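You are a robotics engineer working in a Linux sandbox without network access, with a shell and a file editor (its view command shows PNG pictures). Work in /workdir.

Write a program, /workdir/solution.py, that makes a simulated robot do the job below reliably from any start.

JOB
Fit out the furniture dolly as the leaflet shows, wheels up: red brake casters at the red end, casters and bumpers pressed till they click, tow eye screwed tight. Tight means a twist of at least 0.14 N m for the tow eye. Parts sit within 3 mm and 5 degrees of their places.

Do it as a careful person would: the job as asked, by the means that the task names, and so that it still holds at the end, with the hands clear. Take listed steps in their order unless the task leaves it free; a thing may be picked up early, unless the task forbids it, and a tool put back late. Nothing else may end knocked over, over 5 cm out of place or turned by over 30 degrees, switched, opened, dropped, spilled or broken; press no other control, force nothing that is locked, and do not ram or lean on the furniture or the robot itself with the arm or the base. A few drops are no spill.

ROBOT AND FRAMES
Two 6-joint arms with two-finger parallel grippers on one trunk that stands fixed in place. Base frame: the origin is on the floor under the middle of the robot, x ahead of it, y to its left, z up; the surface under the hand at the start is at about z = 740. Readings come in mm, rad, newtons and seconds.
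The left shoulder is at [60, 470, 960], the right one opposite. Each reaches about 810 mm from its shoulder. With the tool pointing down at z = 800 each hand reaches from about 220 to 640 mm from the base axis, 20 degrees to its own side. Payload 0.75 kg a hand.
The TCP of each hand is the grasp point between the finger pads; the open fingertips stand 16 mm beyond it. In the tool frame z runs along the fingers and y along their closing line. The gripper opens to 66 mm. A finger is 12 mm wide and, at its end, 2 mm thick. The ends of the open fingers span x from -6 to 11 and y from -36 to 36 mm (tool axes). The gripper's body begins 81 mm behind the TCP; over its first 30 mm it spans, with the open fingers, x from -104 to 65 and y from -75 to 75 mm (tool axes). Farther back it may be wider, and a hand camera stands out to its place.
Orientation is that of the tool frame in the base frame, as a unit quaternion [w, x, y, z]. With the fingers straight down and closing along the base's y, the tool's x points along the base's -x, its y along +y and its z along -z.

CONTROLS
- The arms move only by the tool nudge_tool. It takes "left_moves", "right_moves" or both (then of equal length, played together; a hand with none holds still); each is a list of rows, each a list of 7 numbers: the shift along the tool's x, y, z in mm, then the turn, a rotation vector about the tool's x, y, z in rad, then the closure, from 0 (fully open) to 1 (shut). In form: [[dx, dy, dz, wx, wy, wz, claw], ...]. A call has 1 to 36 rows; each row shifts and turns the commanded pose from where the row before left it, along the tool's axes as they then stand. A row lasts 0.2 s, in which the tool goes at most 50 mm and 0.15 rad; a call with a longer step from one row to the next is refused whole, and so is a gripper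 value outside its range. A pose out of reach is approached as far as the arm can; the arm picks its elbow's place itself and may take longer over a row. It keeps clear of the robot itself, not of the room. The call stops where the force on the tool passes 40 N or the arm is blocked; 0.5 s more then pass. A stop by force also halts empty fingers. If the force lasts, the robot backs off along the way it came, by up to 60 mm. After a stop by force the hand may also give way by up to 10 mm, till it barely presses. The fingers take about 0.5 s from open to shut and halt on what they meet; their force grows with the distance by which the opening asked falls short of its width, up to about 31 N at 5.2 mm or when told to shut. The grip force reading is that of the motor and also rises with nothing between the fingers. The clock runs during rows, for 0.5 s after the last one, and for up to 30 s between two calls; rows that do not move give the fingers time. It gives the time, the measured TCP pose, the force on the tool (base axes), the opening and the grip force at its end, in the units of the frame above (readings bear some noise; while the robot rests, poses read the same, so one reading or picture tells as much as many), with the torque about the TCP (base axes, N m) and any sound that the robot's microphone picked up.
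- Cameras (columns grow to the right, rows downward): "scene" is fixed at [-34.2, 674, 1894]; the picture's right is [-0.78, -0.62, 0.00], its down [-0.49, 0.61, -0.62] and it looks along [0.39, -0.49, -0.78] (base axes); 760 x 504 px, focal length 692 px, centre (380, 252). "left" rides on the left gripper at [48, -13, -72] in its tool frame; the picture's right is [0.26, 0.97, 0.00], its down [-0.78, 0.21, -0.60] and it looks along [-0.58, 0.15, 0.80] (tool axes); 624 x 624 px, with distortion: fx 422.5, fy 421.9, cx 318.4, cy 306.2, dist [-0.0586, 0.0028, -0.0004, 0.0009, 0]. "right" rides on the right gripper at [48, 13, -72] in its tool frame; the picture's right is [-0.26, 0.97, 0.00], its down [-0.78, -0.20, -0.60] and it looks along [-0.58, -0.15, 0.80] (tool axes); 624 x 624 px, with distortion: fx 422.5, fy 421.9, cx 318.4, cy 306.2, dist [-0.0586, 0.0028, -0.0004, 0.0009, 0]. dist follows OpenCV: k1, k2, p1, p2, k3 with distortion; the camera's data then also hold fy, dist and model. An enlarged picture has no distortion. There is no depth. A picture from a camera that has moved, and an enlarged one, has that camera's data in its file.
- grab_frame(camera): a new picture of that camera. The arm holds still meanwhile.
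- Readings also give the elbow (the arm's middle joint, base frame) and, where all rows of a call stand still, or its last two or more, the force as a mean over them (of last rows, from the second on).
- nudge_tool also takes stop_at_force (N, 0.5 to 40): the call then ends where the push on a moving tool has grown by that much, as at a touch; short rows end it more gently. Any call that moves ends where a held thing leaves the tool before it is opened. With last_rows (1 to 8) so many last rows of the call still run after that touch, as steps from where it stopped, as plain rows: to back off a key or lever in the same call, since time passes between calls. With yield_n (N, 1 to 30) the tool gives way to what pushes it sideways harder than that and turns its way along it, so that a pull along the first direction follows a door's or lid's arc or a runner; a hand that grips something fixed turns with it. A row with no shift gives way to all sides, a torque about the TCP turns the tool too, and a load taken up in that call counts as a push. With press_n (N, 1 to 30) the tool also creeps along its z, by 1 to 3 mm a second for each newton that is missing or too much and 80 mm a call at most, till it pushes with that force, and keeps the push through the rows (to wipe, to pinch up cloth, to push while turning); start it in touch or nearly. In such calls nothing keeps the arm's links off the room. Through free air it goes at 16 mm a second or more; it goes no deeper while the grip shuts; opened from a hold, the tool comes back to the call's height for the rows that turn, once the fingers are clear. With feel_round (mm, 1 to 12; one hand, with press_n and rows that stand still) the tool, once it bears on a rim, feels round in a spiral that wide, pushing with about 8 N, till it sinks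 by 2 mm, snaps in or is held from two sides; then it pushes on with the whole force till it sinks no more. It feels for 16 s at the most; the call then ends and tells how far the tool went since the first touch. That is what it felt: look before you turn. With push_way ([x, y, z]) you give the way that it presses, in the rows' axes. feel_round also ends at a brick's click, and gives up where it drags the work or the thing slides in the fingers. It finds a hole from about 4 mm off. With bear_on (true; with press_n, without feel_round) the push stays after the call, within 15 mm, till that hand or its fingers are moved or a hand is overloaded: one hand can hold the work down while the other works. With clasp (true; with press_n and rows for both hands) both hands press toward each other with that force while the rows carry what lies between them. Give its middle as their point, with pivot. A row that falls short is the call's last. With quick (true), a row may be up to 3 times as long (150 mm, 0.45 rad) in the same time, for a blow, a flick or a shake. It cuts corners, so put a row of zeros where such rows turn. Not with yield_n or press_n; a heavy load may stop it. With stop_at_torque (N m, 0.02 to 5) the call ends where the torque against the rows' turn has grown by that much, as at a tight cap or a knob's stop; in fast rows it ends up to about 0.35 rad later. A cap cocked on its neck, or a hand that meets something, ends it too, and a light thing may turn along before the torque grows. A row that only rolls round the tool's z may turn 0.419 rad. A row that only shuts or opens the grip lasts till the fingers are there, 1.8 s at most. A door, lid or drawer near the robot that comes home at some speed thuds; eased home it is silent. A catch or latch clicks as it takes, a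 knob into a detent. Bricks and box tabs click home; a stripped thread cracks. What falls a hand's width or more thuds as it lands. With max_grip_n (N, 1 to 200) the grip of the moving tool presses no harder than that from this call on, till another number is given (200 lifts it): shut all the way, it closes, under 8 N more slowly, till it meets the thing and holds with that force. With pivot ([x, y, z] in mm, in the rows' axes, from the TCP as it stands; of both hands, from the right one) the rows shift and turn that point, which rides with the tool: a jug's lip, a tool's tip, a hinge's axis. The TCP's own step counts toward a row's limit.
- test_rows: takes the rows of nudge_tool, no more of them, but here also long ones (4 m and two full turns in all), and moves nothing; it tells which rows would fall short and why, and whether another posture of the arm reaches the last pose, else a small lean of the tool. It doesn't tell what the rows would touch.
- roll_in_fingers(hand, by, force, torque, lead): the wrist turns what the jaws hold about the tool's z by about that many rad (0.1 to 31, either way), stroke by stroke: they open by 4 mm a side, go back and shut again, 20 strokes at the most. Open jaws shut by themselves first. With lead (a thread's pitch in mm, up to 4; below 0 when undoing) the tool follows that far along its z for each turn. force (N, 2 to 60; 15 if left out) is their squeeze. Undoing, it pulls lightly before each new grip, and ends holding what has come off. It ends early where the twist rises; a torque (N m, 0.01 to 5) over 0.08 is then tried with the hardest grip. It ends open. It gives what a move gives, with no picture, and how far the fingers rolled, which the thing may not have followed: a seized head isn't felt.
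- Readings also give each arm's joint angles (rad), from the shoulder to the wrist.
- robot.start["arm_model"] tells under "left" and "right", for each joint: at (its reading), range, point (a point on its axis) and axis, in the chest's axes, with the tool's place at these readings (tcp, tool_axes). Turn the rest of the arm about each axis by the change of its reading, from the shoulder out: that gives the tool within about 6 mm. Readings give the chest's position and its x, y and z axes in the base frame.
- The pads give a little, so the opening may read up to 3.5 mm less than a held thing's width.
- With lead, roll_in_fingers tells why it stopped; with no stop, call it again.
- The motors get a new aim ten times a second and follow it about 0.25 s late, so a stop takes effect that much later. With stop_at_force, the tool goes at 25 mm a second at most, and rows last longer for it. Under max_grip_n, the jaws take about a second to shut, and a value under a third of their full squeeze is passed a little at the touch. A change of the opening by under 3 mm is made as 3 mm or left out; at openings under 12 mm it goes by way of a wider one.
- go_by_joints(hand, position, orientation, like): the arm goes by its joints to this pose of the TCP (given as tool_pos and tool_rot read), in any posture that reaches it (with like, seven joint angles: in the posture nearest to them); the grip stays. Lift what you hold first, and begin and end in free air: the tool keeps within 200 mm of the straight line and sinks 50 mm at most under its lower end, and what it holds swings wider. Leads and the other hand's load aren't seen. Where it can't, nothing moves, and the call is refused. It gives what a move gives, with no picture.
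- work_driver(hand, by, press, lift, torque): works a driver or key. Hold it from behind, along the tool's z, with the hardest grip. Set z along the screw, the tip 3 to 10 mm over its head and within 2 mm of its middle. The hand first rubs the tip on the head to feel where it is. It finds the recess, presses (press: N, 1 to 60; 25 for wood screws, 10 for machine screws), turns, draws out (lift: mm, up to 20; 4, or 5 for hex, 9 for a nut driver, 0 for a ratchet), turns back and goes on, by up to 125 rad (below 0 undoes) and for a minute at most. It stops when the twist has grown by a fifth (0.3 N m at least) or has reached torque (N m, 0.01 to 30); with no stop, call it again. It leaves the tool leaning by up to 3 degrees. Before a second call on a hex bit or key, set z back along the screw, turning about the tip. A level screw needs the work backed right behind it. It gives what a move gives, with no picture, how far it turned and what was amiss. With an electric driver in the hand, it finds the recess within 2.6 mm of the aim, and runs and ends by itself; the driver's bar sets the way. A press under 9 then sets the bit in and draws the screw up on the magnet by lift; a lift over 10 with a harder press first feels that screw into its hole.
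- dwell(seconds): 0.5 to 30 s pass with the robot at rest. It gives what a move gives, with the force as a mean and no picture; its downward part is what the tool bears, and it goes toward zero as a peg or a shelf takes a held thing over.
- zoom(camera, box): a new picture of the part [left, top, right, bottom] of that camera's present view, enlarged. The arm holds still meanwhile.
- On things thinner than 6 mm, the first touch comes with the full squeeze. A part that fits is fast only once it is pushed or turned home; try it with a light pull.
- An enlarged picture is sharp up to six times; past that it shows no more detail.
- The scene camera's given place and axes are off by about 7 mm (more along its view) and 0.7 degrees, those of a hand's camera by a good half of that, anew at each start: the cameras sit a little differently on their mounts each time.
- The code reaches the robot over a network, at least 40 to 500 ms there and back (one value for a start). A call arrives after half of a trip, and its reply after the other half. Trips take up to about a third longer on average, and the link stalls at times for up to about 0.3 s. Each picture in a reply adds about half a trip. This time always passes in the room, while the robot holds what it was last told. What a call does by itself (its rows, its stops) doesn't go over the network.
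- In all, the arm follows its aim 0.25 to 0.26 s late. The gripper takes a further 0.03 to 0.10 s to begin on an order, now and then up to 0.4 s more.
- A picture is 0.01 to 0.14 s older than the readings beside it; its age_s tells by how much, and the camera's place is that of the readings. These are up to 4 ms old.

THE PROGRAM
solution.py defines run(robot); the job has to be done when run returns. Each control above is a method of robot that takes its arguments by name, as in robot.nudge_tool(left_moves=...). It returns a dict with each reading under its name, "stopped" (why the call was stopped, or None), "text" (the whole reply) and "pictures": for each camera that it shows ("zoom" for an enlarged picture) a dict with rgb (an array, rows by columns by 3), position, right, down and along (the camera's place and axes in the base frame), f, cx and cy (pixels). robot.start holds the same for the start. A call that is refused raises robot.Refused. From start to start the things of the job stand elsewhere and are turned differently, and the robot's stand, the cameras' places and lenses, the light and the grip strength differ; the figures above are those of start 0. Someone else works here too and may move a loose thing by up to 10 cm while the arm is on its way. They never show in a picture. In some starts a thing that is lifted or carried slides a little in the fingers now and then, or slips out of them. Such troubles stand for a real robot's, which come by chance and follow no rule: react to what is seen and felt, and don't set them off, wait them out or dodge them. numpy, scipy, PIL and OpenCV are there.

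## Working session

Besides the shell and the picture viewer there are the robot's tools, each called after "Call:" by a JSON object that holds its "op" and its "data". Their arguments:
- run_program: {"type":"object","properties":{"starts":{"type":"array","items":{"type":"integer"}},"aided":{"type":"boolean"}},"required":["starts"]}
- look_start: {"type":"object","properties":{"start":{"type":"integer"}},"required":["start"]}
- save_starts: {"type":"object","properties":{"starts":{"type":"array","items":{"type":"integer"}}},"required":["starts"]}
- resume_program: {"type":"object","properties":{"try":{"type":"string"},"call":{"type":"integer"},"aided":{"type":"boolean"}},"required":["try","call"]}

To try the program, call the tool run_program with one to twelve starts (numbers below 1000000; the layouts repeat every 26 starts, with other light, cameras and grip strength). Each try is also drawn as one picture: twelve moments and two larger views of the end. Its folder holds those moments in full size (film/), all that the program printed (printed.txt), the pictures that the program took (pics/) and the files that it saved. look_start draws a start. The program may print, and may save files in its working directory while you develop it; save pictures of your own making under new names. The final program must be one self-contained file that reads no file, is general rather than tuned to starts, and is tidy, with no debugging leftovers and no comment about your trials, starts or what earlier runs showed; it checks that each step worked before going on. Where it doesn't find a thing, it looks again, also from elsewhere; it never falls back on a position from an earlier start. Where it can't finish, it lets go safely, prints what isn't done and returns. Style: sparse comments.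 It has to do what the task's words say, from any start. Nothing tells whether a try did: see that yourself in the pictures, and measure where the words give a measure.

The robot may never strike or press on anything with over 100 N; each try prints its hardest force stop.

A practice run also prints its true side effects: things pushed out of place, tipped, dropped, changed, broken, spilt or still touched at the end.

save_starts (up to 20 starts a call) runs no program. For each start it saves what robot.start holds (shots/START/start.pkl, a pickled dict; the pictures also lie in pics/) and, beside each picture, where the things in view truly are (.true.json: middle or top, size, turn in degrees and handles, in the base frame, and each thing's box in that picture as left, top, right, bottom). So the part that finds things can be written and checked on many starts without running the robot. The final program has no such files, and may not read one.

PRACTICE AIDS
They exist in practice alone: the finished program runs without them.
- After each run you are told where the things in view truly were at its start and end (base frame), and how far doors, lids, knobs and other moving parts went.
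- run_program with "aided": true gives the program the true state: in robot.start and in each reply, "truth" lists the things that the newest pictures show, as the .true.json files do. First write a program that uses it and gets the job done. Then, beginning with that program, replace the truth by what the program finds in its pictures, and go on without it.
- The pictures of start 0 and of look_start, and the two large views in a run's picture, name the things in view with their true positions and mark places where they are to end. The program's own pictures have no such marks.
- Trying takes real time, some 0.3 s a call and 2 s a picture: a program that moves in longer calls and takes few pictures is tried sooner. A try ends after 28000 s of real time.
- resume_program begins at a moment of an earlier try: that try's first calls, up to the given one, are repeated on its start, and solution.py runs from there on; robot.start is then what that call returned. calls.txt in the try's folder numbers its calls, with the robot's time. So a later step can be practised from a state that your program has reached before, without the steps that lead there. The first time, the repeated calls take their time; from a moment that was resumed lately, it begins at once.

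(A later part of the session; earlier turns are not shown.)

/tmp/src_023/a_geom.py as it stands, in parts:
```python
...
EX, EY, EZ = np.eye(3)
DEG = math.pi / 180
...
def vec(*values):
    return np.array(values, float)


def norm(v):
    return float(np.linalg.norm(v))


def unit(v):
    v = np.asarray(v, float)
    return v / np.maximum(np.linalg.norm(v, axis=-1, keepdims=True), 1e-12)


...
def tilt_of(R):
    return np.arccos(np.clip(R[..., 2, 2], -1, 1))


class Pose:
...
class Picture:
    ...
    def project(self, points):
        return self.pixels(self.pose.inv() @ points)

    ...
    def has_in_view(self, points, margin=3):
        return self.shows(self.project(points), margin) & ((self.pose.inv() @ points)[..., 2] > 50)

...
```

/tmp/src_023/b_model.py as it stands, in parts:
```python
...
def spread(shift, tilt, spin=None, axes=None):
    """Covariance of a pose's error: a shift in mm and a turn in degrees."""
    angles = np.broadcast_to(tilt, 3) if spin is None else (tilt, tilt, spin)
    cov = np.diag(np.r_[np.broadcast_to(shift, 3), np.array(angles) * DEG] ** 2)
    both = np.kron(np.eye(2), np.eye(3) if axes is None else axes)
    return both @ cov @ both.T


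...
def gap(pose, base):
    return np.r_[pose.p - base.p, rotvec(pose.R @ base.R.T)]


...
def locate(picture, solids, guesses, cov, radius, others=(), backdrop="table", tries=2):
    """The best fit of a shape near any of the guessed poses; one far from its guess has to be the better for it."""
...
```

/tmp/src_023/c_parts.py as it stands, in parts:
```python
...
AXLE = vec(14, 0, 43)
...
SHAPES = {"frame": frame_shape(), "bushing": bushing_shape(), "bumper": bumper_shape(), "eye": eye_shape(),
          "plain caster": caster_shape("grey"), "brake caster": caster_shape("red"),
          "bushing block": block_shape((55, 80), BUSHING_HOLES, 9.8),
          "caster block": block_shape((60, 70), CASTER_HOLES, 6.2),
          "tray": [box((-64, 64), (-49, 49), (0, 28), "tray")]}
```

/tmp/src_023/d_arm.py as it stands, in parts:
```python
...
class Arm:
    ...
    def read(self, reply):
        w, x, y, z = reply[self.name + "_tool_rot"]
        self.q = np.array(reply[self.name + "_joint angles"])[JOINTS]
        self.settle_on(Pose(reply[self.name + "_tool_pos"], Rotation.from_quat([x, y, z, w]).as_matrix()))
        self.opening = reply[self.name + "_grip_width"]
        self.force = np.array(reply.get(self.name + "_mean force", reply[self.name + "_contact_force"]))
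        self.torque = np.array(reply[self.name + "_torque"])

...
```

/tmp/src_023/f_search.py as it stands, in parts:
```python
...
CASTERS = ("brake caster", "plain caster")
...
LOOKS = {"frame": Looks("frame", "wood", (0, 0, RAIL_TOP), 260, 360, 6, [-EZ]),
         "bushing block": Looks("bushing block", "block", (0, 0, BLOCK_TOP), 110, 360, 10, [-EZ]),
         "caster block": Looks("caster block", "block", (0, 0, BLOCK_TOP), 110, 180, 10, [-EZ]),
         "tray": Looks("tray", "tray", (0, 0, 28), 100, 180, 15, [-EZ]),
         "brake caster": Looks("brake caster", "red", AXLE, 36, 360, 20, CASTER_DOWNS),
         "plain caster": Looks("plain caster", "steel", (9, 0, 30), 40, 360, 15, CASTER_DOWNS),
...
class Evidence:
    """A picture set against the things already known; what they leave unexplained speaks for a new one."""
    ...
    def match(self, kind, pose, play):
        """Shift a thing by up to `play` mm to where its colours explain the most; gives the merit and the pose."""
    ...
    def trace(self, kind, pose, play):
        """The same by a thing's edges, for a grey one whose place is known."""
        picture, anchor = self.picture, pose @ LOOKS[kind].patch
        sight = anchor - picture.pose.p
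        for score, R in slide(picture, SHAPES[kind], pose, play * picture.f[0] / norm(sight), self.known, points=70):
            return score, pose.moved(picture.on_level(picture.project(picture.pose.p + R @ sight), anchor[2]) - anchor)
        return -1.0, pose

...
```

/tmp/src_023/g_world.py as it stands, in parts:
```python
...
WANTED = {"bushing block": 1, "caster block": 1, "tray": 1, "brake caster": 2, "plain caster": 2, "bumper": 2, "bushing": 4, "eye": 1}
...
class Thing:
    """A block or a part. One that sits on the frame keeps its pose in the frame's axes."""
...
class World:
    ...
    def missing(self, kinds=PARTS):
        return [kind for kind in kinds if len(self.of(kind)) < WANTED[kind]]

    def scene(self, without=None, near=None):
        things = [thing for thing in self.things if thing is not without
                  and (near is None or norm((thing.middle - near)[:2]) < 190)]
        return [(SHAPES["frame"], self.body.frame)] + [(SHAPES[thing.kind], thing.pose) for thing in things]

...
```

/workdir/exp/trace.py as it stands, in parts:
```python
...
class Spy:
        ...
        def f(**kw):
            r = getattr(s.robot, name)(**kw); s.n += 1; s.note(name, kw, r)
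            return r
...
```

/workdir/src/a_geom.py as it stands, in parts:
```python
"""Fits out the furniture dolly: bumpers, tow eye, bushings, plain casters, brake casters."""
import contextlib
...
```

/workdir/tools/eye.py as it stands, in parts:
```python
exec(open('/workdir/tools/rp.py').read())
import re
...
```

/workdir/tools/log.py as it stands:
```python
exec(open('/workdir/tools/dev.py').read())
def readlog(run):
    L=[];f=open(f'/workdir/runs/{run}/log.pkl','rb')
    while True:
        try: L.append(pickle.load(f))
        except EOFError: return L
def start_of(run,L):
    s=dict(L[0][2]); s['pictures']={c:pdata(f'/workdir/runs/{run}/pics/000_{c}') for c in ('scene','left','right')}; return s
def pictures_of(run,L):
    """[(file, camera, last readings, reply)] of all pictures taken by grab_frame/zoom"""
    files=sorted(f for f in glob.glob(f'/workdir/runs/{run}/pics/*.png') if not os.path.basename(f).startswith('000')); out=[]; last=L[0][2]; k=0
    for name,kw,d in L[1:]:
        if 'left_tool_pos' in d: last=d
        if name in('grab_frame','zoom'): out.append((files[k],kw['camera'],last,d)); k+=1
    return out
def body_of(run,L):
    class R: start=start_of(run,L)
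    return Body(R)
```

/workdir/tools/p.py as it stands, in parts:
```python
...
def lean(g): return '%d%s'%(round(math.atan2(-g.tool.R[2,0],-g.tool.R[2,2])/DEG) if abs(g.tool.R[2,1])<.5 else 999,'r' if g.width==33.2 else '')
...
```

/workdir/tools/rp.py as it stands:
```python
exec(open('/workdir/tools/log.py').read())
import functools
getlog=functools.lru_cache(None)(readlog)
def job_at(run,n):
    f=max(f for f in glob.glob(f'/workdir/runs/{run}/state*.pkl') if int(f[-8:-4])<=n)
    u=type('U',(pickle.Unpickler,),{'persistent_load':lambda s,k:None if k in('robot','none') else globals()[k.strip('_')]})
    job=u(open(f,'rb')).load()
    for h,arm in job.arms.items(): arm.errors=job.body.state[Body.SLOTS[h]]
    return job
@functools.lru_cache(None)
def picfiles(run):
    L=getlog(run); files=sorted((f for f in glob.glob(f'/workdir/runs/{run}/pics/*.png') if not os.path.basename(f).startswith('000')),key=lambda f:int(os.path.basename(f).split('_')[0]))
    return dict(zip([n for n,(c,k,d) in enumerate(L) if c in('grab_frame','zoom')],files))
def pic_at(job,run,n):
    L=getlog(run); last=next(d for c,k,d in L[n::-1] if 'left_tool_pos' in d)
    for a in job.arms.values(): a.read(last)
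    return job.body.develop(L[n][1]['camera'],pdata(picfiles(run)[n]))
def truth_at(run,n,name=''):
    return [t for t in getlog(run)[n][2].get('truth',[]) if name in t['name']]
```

```bash
cd /workdir; cat > tools/lean.py <<'E'
exec(open('/workdir/tools/rp.py').read())
cv2.setNumThreads(1)
LEAN={14:('plain caster',(425,-216,775),(435,-240,799),(0.94,0.08,-0.33)),15:('brake caster',(569,-345,767),(570,-367,792),None),17:('plain caster',(536,-300,776),(555,-282,799),(-0.84,0.45,0.31))}
def true_pose(run):
    s=int(run.split('start')[1]); kind,c,w,_=LEAN[s%26]
    T=[t for _,_,d in getlog(run) for t in d.get('truth',[]) if t['name']=='caster wheel' and norm(np.subtract(t['centre'],w))<3]
    y=unit(T[0]['axis']); mid=vec(2.5 if kind[0]=='p' else 12,0,10); d=np.subtract(w,c); d=unit(d-y*(d@y)); e=unit(AXLE-mid)
    R=np.stack([d,y,np.cross(d,y)],1)@np.stack([e,EY,np.cross(e,EY)],1).T
    return kind,Pose(c-R@mid,R)
def case(s):
    run=f'025_start{s}'; job=job_at(run,999); kind,pose=true_pose(run); mid=Thing(kind,pose).middle
    job.world.things=[t for t in job.world.things if not(t.kind in CASTERS and norm(t.middle-mid)<30)]
    pics=[]
    for n in picfiles(run):
        p=pic_at(job,run,n); p.number=n
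        if p.has_in_view(mid,25) and n>2: pics.append(p)
    return job,kind,pose,pics
def perr(a,b): return '%.0fmm %.0fdeg'%(norm(a@(9,0,20)-b@(9,0,20)),norm(gap(a,b)[3:])/DEG)
E
cat > /tmp/l1.py <<'E'
exec(open('/workdir/tools/lean.py').read())
for s in map(int,sys.argv[1:]):
    job,kind,pose,pics=case(s); w=job.world
    print(s,kind,'tilt',tilt_of(pose.R)/DEG,'down',np.round(-pose.R[2],2),'low',(pose@LOOKS[kind].corners)[:,2].min(),w.missing(WANTED))
    for p in pics:
        ev=Evidence(p,w.scene()); t0=time.process_time()
        fit=locate(p,SHAPES[kind],[pose],spread(4,4),20,w.scene()); m=ev.match(kind,fit.pose,1.5)[0]
        seeds=ev.seeds(LOOKS[kind],w.inside,4); px=p.project(pose@LOOKS[kind].patch); dist=norm(pose.p-p.pose.p)
        print('  ',p.number,p.camera,'dist %.0f scale %.1f score %.2f/%d merit %.0f'%(dist,p.f[0]/dist,fit.score,fit.count,m),perr(fit.pose,pose),'seeds',[round(norm(x-px)*dist/p.f[0]) for x in seeds])
    t0=time.process_time(); [ev.match(kind,pose,20) for _ in range(50)]; t1=time.process_time(); [ev.trace(kind,pose,12) for _ in range(50)]; print('ms',(t1-t0)*20,(time.process_time()-t1)*20)
E
python3 /tmp/l1.py 40 41 43 66 67 69
```

```text
40 plain caster tilt 31.34374144545796 down [ 0.4   0.33 -0.85] low 740.1696999725907 ['plain caster']
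   3 scene dist 884 scale 1.2 score 0.60/57 merit 256 1mm 1deg seeds [282, 250, 159, 13]
   4 scene dist 884 scale 1.6 score 0.56/67 merit 322 1mm 1deg seeds [270, 250, 280, 273]
   13 left dist 444 scale 1.0 score 0.51/22 merit 323 14mm 1deg seeds [210, 332, 125, 127]
   28 right dist 356 scale 1.2 score 0.78/31 merit 464 1mm 2deg seeds [347, 304, 259, 20]
   30 right dist 384 scale 1.1 score 0.62/48 merit 657 1mm 1deg seeds [201, 300, 14, 197]
   36 right dist 264 scale 1.6 score 0.64/117 merit 2388 1mm 1deg seeds [242, 185, 289, 25]
   38 right dist 305 scale 1.4 score 0.60/95 merit 3010 1mm 2deg seeds [294, 203, 343, 11]
   40 right dist 325 scale 1.3 score 0.75/82 merit 1714 2mm 3deg seeds [202, 74, 133, 166]
   42 right dist 359 scale 1.2 score 0.38/28 merit -106 9mm 2deg seeds [236, 218, 315, 290]
   46 right dist 268 scale 1.6 score 0.66/98 merit 1178 1mm 3deg seeds [224, 24, 143, 259]
   52 right dist 277 scale 1.5 score 0.64/93 merit 1159 2mm 4deg seeds [167, 214, 17, 18]
   54 right dist 285 scale 1.5 score 0.74/119 merit 1077 2mm 2deg seeds [125, 288, 331, 23]
   56 right dist 222 scale 1.9 score 0.60/120 merit 1122 1mm 2deg seeds [194, 31, 100, 127]
   60 right dist 288 scale 1.5 score 0.59/41 merit 939 2mm 1deg seeds [124, 192, 288, 19]
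   62 right dist 221 scale 1.9 score 0.63/132 merit 1981 1mm 3deg seeds [185, 238, 28, 257]
ms 3.0485225400000004 6.96626976000001
41 brake caster tilt 38.04923292206161 down [ 0.55  0.28 -0.79] low 740.0965567382076 ['brake caster']
   3 scene dist 1251 scale 1.2 score 0.87/106 merit 1375 3mm 2deg seeds [16]
   26 right dist 396 scale 1.1 score 0.78/95 merit 1424 3mm 1deg seeds [18]
   28 right dist 335 scale 1.3 score 0.63/77 merit 1290 1mm 2deg seeds [11]
   30 right dist 395 scale 1.1 score 0.73/81 merit 1598 2mm 1deg seeds [15]
   38 right dist 451 scale 0.9 score 0.96/69 merit 1727 2mm 2deg seeds [31]
   40 right dist 498 scale 0.8 score 0.90/17 merit 686 1mm 2deg seeds [17]
   44 right dist 221 scale 1.9 score 0.58/122 merit 1317 1mm 1deg seeds [12]
   48 right dist 277 scale 1.5 score 0.59/81 merit 1101 1mm 2deg seeds [6]
   54 right dist 401 scale 1.1 score 0.91/128 merit 1767 4mm 3deg seeds [21]
   56 right dist 287 scale 1.5 score 0.86/140 merit 1382 3mm 1deg seeds [20]
   58 right dist 219 scale 1.9 score 0.68/163 merit 1705 3mm 3deg seeds [16]
   68 right dist 203 scale 2.1 score 0.69/136 merit 993 3mm 2deg seeds [23, 28]
   70 right dist 157 scale 2.7 score 0.59/160 merit 1185 2mm 1deg seeds [10]
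ms 3.200988260000024 8.940879479999992
43 plain caster tilt 31.490325529505707 down [ 0.42 -0.31 -0.85] low 741.2747163932391 []
   3 scene dist 753 scale 1.3 score 0.66/82 merit 1373 5mm 1deg seeds [209, 238, 349, 364]
   26 right dist 368 scale 1.1 score 0.75/85 merit 1742 4mm 1deg seeds [313, 292, 291, 38]
   28 right dist 315 scale 1.3 score 0.72/77 merit 1010 4mm 1deg seeds [245, 246, 12, 117]
   30 right dist 369 scale 1.1 score 0.73/73 merit 1343 4mm 1deg seeds [276, 35, 317, 14]
   38 right dist 406 scale 1.0 score 0.82/42 merit -24 4mm 2deg seeds [368, 244, 292, 54]
   40 right dist 450 scale 0.9 score 0.85/75 merit 1339 5mm 3deg seeds [443, 375, 497, 23]
   44 right dist 287 scale 1.5 score 0.69/83 merit 886 5mm 2deg seeds [204, 22, 137, 256]
   50 right dist 457 scale 0.9 score 0.90/87 merit 1547 4mm 3deg seeds [353, 350, 444, 316]
   54 right dist 353 scale 1.2 score 0.82/102 merit 2406 4mm 2deg seeds [345, 304, 175, 210]
   56 right dist 254 scale 1.7 score 0.65/109 merit 1606 5mm 1deg seeds [238, 162, 186, 43]
   58 right dist 217 scale 1.9 score 0.64/113 merit 1301 5mm 4deg seeds [216, 228, 20, 122]
   62 right dist 259 scale 1.6 score 0.84/116 merit 1412 6mm 1deg seeds [384, 52, 263, 302]
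   66 right dist 402 scale 1.1 score 0.76/79 merit 1960 5mm 2deg seeds [369, 256, 132, 168]
   68 right dist 312 scale 1.4 score 0.59/86 merit 1674 6mm 0deg seeds [129, 110, 84, 16]
ms 3.3318555600000366 6.1751167599999945
66 plain caster tilt 31.34374144545796 down [ 0.4   0.33 -0.85] low 740.1696999725907 ['plain caster']
   3 scene dist 1279 scale 1.1 score 0.66/55 merit 634 3mm 1deg seeds [290, 289, 225, 247]
   4 scene dist 1279 scale 1.3 score 0.67/54 merit 638 3mm 1deg seeds [288, 305, 294, 306]
   13 left dist 440 scale 1.0 score 0.70/87 merit 1242 4mm 4deg seeds [338, 133, 201, 125]
   28 right dist 353 scale 1.2 score 0.81/31 merit 201 3mm 2deg seeds [357, 304, 25, 129]
   30 right dist 383 scale 1.1 score 0.70/54 merit 703 4mm 1deg seeds [199, 297, 195, 16]
   36 right dist 265 scale 1.6 score 0.68/121 merit 2508 4mm 0deg seeds [234, 280, 27, 196]
   38 right dist 302 scale 1.4 score 0.63/93 merit 3252 5mm 1deg seeds [285, 339, 234, 210]
   40 right dist 319 scale 1.3 score 0.79/92 merit 1668 4mm 2deg seeds [134, 79, 200, 11]
   42 right dist 371 scale 1.1 score 0.51/40 merit 334 10mm 2deg seeds [238, 225, 279, 324]
   44 right dist 264 scale 1.6 score 0.69/109 merit 1400 3mm 3deg seeds [216, 27, 144, 182]
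   46 right dist 300 scale 1.4 score 0.79/78 merit 799 4mm 1deg seeds [222, 259, 289, 22]
   54 right dist 285 scale 1.5 score 0.81/126 merit 1386 3mm 1deg seeds [337, 296, 123, 133]
   56 right dist 221 scale 1.9 score 0.73/137 merit 1219 4mm 2deg seeds [201, 195, 34, 29]
   60 right dist 288 scale 1.5 score 0.74/62 merit 1498 4mm 1deg seeds [183, 242, 123, 140]
   62 right dist 220 scale 1.9 score 0.65/138 merit 2577 4mm 0deg seeds [240, 277, 29, 207]
ms 3.076964360000005 7.280766000000014
67 brake caster tilt 38.04923292206161 down [ 0.55  0.28 -0.79] low 740.0965567382076 ['brake caster']
   3 scene dist 1188 scale 1.3 score 0.78/89 merit 337 3mm 1deg seeds [22]
   26 right dist 393 scale 1.1 score 0.77/88 merit 1541 3mm 1deg seeds [18]
   28 right dist 334 scale 1.3 score 0.72/89 merit 1196 3mm 2deg seeds [12]
   30 right dist 393 scale 1.1 score 0.76/87 merit 1376 3mm 2deg seeds [15]
   38 right dist 448 scale 0.9 score 0.96/69 merit 1160 2mm 2deg seeds [31]
   40 right dist 493 scale 0.9 score 0.68/21 merit 492 1mm 1deg seeds [15]
   44 right dist 284 scale 1.5 score 0.69/91 merit 964 3mm 2deg seeds [6]
   48 right dist 240 scale 1.8 score 0.76/117 merit 1136 3mm 2deg seeds [15]
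   50 right dist 260 scale 1.6 score 0.67/113 merit 1176 2mm 1deg seeds [2, 200]
   61 right dist 282 scale 1.5 score 0.81/125 merit 1844 3mm 2deg seeds [19]
   63 right dist 281 scale 1.5 score 0.74/101 merit 1044 1mm 0deg seeds [6]
ms 3.7720041000000037 8.079654020000007
69 plain caster tilt 31.490325529505707 down [ 0.42 -0.31 -0.85] low 741.2747163932391 ['plain caster', 'bushing']
   3 scene dist 833 scale 1.3 score 0.63/81 merit 1070 6mm 1deg seeds [336, 238, 279, 43]
   4 scene dist 833 scale 1.5 score 0.74/94 merit 934 6mm 1deg seeds [485, 339, 238, 476]
   26 right dist 362 scale 1.2 score 0.68/76 merit 1797 7mm 2deg seeds [305, 289, 32, 276]
   28 right dist 310 scale 1.4 score 0.67/72 merit 879 7mm 1deg seeds [14, 123, 256, 239]
   30 right dist 363 scale 1.2 score 0.69/72 merit 1226 6mm 1deg seeds [270, 277, 31, 316]
   40 right dist 443 scale 1.0 score 0.82/74 merit 875 7mm 2deg seeds [445, 501, 382, 25]
   62 right dist 402 scale 1.1 score 0.86/104 merit 1199 6mm 3deg seeds [342, 321, 327, 321]
   76 right dist 361 scale 1.2 score 0.62/82 merit 965 4mm 2deg seeds [311, 360, 73, 49]
   78 right dist 254 scale 1.7 score 0.74/112 merit 1500 7mm 2deg seeds [38, 145, 101, 93]
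   80 right dist 210 scale 2.0 score 0.77/129 merit 1796 8mm 1deg seeds [18, 197, 34, 61]
ms 2.902744440000049 7.520054979999884
```

```bash
cd /workdir; wc -l src/*
```

```text
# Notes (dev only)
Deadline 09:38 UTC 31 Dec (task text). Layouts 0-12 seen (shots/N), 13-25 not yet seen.
Run 025 (aided, survey only): 40 41 43 66 67 69 = data for leaning casters
   155 src/a_geom.py
   256 src/b_model.py
    87 src/c_parts.py
   187 src/d_arm.py
   206 src/e_body.py
   208 src/f_search.py
   237 src/g_world.py
   363 src/h_plan.py
   323 src/i_eyes.py
   425 src/j_hands.py
   235 src/k_job.py
  2682 total
```

```bash
cd /workdir; cat src/f_search.py
```

```text
# ---------------------------------------------------------------- finding things in a picture

def resting(kind, down):
    """The pose in which a thing rests on a level with this direction of its own pointing down."""
    R = swing(unit(down), -EZ) if unit(down)[2] < 0.999 else turn(EX * math.pi)
    corners = np.concatenate([solid.corners for solid in SHAPES[kind]]) @ R.T
    return Pose(-EZ * corners[:, 2].min(), R)


class Looks:
    """How a kind of thing is sought: the colour and size of its telling patch, and the ways it may rest."""

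    def __init__(self, kind, paint, patch, size, period, step, downs):
        self.paint, self.patch, self.size = PAINT_INDEX[paint], vec(*patch), size
        self.stances = [resting(kind, down) for down in downs]
        self.period, self.step = period * DEG, step * DEG
        self.corners = np.concatenate([solid.corners for solid in SHAPES[kind]])

    def yaws(self, stance):
        period = self.period if abs(stance.R[2, 2]) > 0.99 else 2 * math.pi
        return np.arange(0, period - 1e-6, self.step)


CASTERS = ("brake caster", "plain caster")
CASTER_DOWNS = [-EZ, (0, 1, 0.045), (0, -1, 0.045)]
LOOKS = {"frame": Looks("frame", "wood", (0, 0, RAIL_TOP), 260, 360, 6, [-EZ]),
         "bushing block": Looks("bushing block", "block", (0, 0, BLOCK_TOP), 110, 360, 10, [-EZ]),
         "caster block": Looks("caster block", "block", (0, 0, BLOCK_TOP), 110, 180, 10, [-EZ]),
         "tray": Looks("tray", "tray", (0, 0, 28), 100, 180, 15, [-EZ]),
         "brake caster": Looks("brake caster", "red", AXLE, 36, 360, 20, CASTER_DOWNS),
         "plain caster": Looks("plain caster", "steel", (9, 0, 30), 40, 360, 15, CASTER_DOWNS),
         "bumper": Looks("bumper", "black", (0, 0, 13), 40, 180, 15, [-EZ, EZ, EX, EY]),
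         "bushing": Looks("bushing", "white", (0, 0, 5), 22, 20, 20, [-EZ, (1, 0, -0.2), EZ]),
         "eye": Looks("eye", "steel", (0, 0, 15), 30, 180, 15, [(0, 1, 0.17)])}
TONE_SPREAD = np.array([{"table": (0.2, 0.03, 0.03), "red": (0.25, 0.17, 0.05), "yellow": (0.15, 0.07, 0.13),
                         "hole": (0.45, 0.1, 0.12), "bore": (0.55, 0.04, 0.04), "void": (0.5, 0.07, 0.05),
                         "steel": (0.6, 0.08, 0.07), "brass": (0.3, 0.1, 0.1), "hub": (0.3, 0.04, 0.035),
                         "grey": (0.17, 0.022, 0.022), "tray": (0.3, 0.025, 0.025)}.get(name, (0.19, 0.04, 0.04)) for name in PAINT])


def look_alikes(kind, pose):
    """A pose, and the other in which the thing has much the same outline."""
    if kind in CASTERS and tilt_of(pose.R) > 60 * DEG:
        return [pose, pose @ Pose().turned(turn(unit(AXLE - 10 * EZ) * math.pi), AXLE)]
    flips = {"bushing block": [Pose(R=turn(EZ * math.pi))], "bumper": [Pose(EZ * 25.8, turn(EY * math.pi))]}
    return [pose] + [pose @ flip for flip in flips.get(kind, ())]


def tones(rgb):
    light = rgb.mean(-1, keepdims=True) + 10
    return np.concatenate([np.log(light / 150), -np.diff(rgb, axis=-1) / light], -1)


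def pixel_grid(low, high, step):
    return np.stack(np.meshgrid(np.arange(low[0], high[0], step), np.arange(low[1], high[1], step)), -1)


def gleam(picture, pose, play):
    """Shift the eye by up to `play` mm to where the picture shows its lights and darks best; gives the match and the pose."""
    def detail(image):
        return np.clip(cv2.GaussianBlur(image, (0, 0), 0.7) - cv2.GaussianBlur(image, (0, 0), 3), -0.25, 0.25).astype(np.float32)

    centre = pose @ LOOKS["eye"].patch
    scale = picture.f[0] / max(norm(centre - picture.pose.p), 60)
    outline, step = picture.project(pose @ LOOKS["eye"].corners), max(scale, 0.8)
    low, high, reach = outline.min(0) - 3 * step, outline.max(0) + 4 * step, math.ceil(play * scale / step)
    wide = pixel_grid(low - reach * step, high + reach * step, step)
    rays = unit(picture.rays(wide[reach:-reach, reach:-reach])) @ picture.pose.R.T
    depth, _, normal = cast([(SHAPES["eye"], pose)], picture.pose.p, rays.reshape(-1, 3))
    body = np.isfinite(depth).reshape(rays.shape[:2])
    model = body * np.interp(rebound(rays, normal.reshape(rays.shape)), (-0.2, 0.8), (-0.4, 0.4))
    seen = detail(np.log(picture.colours(wide, 0.7 if step < 2 else 1.2)[..., 2] + 30)) * picture.shows(wide)
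    near = ndimage.binary_dilation(body, iterations=2).astype(np.float32)
    match = cv2.matchTemplate(seen, detail(model) * near, cv2.TM_CCORR)
    match /= np.sqrt(np.abs(cv2.matchTemplate(seen * seen + 4e-4, near, cv2.TM_CCORR)) * np.sum(detail(model) ** 2 * near) + 1e-6)
    shift = (np.array(np.unravel_index(match.argmax(), match.shape)[::-1]) - reach) * step
    return match.max(), pose.moved(picture.on_level(picture.project(centre) + shift, centre[2]) - centre)


def find_eye(picture, guesses, play, others, cov=None):
    match, pose = max((gleam(picture, guess, play) for guess in guesses), key=lambda find: find[0])
    fit = refine(picture, SHAPES["eye"], pose, spread((1.2, 1.2, 1), 2, 5) if cov is None else cov, others, reaches=(5, 4, 3, 2.5))
    return Fit(fit.pose, fit.information, match + fit.score / 3, fit.count / max(fit.score, 0.1))


class Evidence:
    """A picture set against the things already known; what they leave unexplained speaks for a new one."""
    STEP = 2

    def __init__(self, picture, known, even=True):
        self.picture, self.known = picture, known
        self.pixels = pixel_grid((0, 0), picture.size, self.STEP)
        rays = unit(picture.rays(self.pixels)) @ picture.pose.R.T
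        depth, paint, normal = (a.reshape(rays.shape[:2] + a.shape[1:]) for a in cast(known, picture.pose.p, rays.reshape(-1, 3)))
        self.usable = picture.shows(self.pixels, 1) & (rays[..., 2] < -0.1)
        self.bare = np.isinf(depth) & self.usable
        self.depth = ndimage.maximum_filter(depth, 3)
        rgb, ground = picture.colours(self.pixels), picture.on_level(self.pixels, TABLE)
        plain = self.bare & (np.ptp(rgb, axis=2) < 0.15 * rgb.mean(2)) & (rgb.mean(2) > 70)
        plain &= (np.abs(ground[..., 0] - 480) < 170) & (np.abs(ground[..., 1]) < 400)
        self.light = np.median(rgb[plain], 0) / 140 if plain.sum() > 500 else np.ones(3)
        self.tones = tones(rgb / self.light)
        if even:
            table = self.bare & (np.abs(self.tones[..., 1:]).max(2) < 0.07) & (np.abs(self.tones[..., 0] + 0.15) < 0.45)
            weight, level = (ndimage.gaussian_filter(a.astype(np.float32), 18) for a in (table, table * self.tones[..., 0]))
            self.tones[..., 0] -= level / (weight + 0.05)
        self.unexplained = np.minimum(self.misfit(paint, normal), 5.5)
        for shift in ((2, 0), (-2, 0), (0, 2), (0, -2)):
            near = self.misfit(np.roll(paint, shift, (0, 1)), np.roll(normal, shift, (0, 1)))
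            self.unexplained = np.minimum(self.unexplained, near + 1)

    def misfit(self, paint, normal, at=np.s_[:]):
        width = TONE_SPREAD[paint]
        miss = (self.tones[at] - tones(np.minimum(shaded(paint, normal), 250 / self.light))) / width
        miss[..., 0] *= np.where((miss[..., 0] > 0) & (paint == PAINT_INDEX["table"]), 1.7, 1)
        return np.sum(miss * miss, -1) / 2 + np.where(paint == PAINT_INDEX["steel"], 2.0, 0.5 * (paint != PAINT_INDEX["table"]))

    def gain(self, paint, normal, at=np.s_[:]):
        return np.clip((self.unexplained[at] - np.minimum(self.misfit(paint, normal, at), 6.2)) / 3, -1, 1) * self.usable[at]

    def explain(self, kind, pose):
        self.usable &= ~outline_mask(self.picture, [(SHAPES[kind], pose)], 1)[::self.STEP, ::self.STEP]

    def seeds(self, looks, inside, count):
        points = self.picture.on_level(self.pixels, TABLE + 25)
        allowed = inside(points) & self.usable
        if not allowed.any():
            return []
        scale = self.picture.f[0] / np.median(np.linalg.norm(points[allowed] - self.picture.pose.p, axis=1))
        size = max(3, int(looks.size * scale / self.STEP))
        gain = np.maximum(self.gain(looks.paint, EZ), 0)
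        if looks.paint in SHINY:           # steel takes any tone: all that stands out from the bare table may be it
            gain = np.clip(self.unexplained / 4 - 0.25, 0, 1) * self.usable * (0.35 + 0.65 * ndimage.binary_erosion(self.bare, iterations=3))
        patch = ndimage.gaussian_filter(gain, size / 3.5) * allowed
        familiar, usable = (ndimage.uniform_filter(a.astype(np.float32), size + int(110 * scale / self.STEP))
                            for a in ((self.unexplained < 4) & self.usable, self.usable))
        patch *= np.clip(familiar / (usable + 0.01) * 3 - 0.5, 0, 1) if looks.size < 200 else 1
        peaks = np.flatnonzero((patch == ndimage.maximum_filter(patch, size)) & (patch > 0.12))
        return self.pixels.reshape(-1, 2)[peaks[np.argsort(-patch.flat[peaks])][:count]]

    def match(self, kind, pose, play):
        """Shift a thing by up to `play` mm to where its colours explain the most; gives the merit and the pose."""
        picture, looks = self.picture, LOOKS[kind]
        outline = picture.project(pose @ looks.corners)
        low, high = outline.min(0), outline.max(0)
        step = max(math.sqrt(np.prod(high - low)) / (36 if kind == "frame" else 20), 1)
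        pixels = pixel_grid(low - 2 * step, high + 2.5 * step, step)
        depth, paint, normal = cast([(SHAPES[kind], pose)], picture.pose.p, unit(picture.rays(pixels.reshape(-1, 2))) @ picture.pose.R.T)
        body = np.isfinite(depth).reshape(pixels.shape[:2])
        rim = (ndimage.binary_dilation(body, iterations=2) & ~body).ravel()
        body, pixels = body.ravel(), pixels.reshape(-1, 2)
        anchor = pose @ looks.patch
        scale = picture.f[0] / norm(anchor - picture.pose.p)
        if body.sum() < 20:
            return -1.0, pose

        def cells(chosen, shifts):
            at = np.rint((pixels[chosen] + shifts[:, None]) / self.STEP).astype(int)
            return np.clip(at[..., 1], 0, self.bare.shape[0] - 1), np.clip(at[..., 0], 0, self.bare.shape[1] - 1)

        shift = np.zeros(2)
        for reach in (play * scale, play * scale / 3.5):
            shifts = shift + pixel_grid((-3, -3), (4, 4), 1).reshape(-1, 2) * reach / 3
            at = cells(body, shifts)
            merit = (self.gain(paint[body], normal[body], at) * (self.depth[at] > depth[body] - 8)).sum(1)
            merit -= np.maximum(self.gain(looks.paint, EZ, cells(rim, shifts)), 0).sum(1)
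            shift = shifts[merit.argmax()]
        area = (step / scale) ** 2
        return merit.max() * area, pose.moved(picture.on_level(picture.project(anchor) + shift, anchor[2]) - anchor)

    def trace(self, kind, pose, play):
        """The same by a thing's edges, for a grey one whose place is known."""
        picture, anchor = self.picture, pose @ LOOKS[kind].patch
        sight = anchor - picture.pose.p
        for score, R in slide(picture, SHAPES[kind], pose, play * picture.f[0] / norm(sight), self.known, points=70):
            return score, pose.moved(picture.on_level(picture.project(picture.pose.p + R @ sight), anchor[2]) - anchor)
        return -1.0, pose

    def best_of(self, kind, guesses, play):
        if kind == "eye":
            fits = [find_eye(self.picture, guesses, play, self.known)]
        else:
            place = self.trace if kind == "plain caster" and play < 10 else self.match
            ranked, fits = sorted((place(kind, guess, play) for guess in guesses), key=lambda match: -match[0]), []
            for k, (merit, pose) in enumerate(ranked):
                alike = sum(np.allclose(pose.R[2], other.R[2], atol=0.1) for _, other in ranked[:k])
                if merit > max(0.75 * ranked[0][0], 0) and alike < 2 + (k < 3):
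                    fits.append(refine(self.picture, SHAPES[kind], pose, spread((8, 8, 1.5), 1, 10), self.known))
        for fit in fits:
            fit.merit = self.match(kind, fit.pose, 1.5)[0]
            fit.rank = math.sqrt(max(fit.merit, 0)) * fit.score ** 2
        return max(fits, key=lambda fit: fit.rank, default=Fit(guesses[0]))

    def search(self, kind, inside, count, holes=(), level=lambda point: TABLE):
        picture, looks = self.picture, LOOKS[kind]
        fits = [self.best_of(kind, [Pose(hole, turn(EZ * yaw)) for yaw in looks.yaws(Pose())], 5)
                for hole in holes if picture.shows(picture.project(hole), 12)]
        for seed in self.seeds(looks, inside, count):
            for support in {TABLE, float(level(picture.on_level(seed, TABLE + RAIL_TOP + 12)))}:
                guesses = []
                for stance in looks.stances[kind in CASTERS and support > TABLE:]:
                    spot = picture.on_level(seed, support + (stance @ looks.patch)[2])
                    guesses += [Pose(spot, turn(EZ * yaw) @ stance.R) @ Pose(-looks.patch) for yaw in looks.yaws(stance)]
                fit = self.best_of(kind, guesses, 0.25 * looks.size + 15)
                fits += [fit] * bool(abs(level(fit.pose.p) - support) < 20)
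        return [fit for fit in fits if fit.rank > 0 and inside(fit.pose.p)]
```

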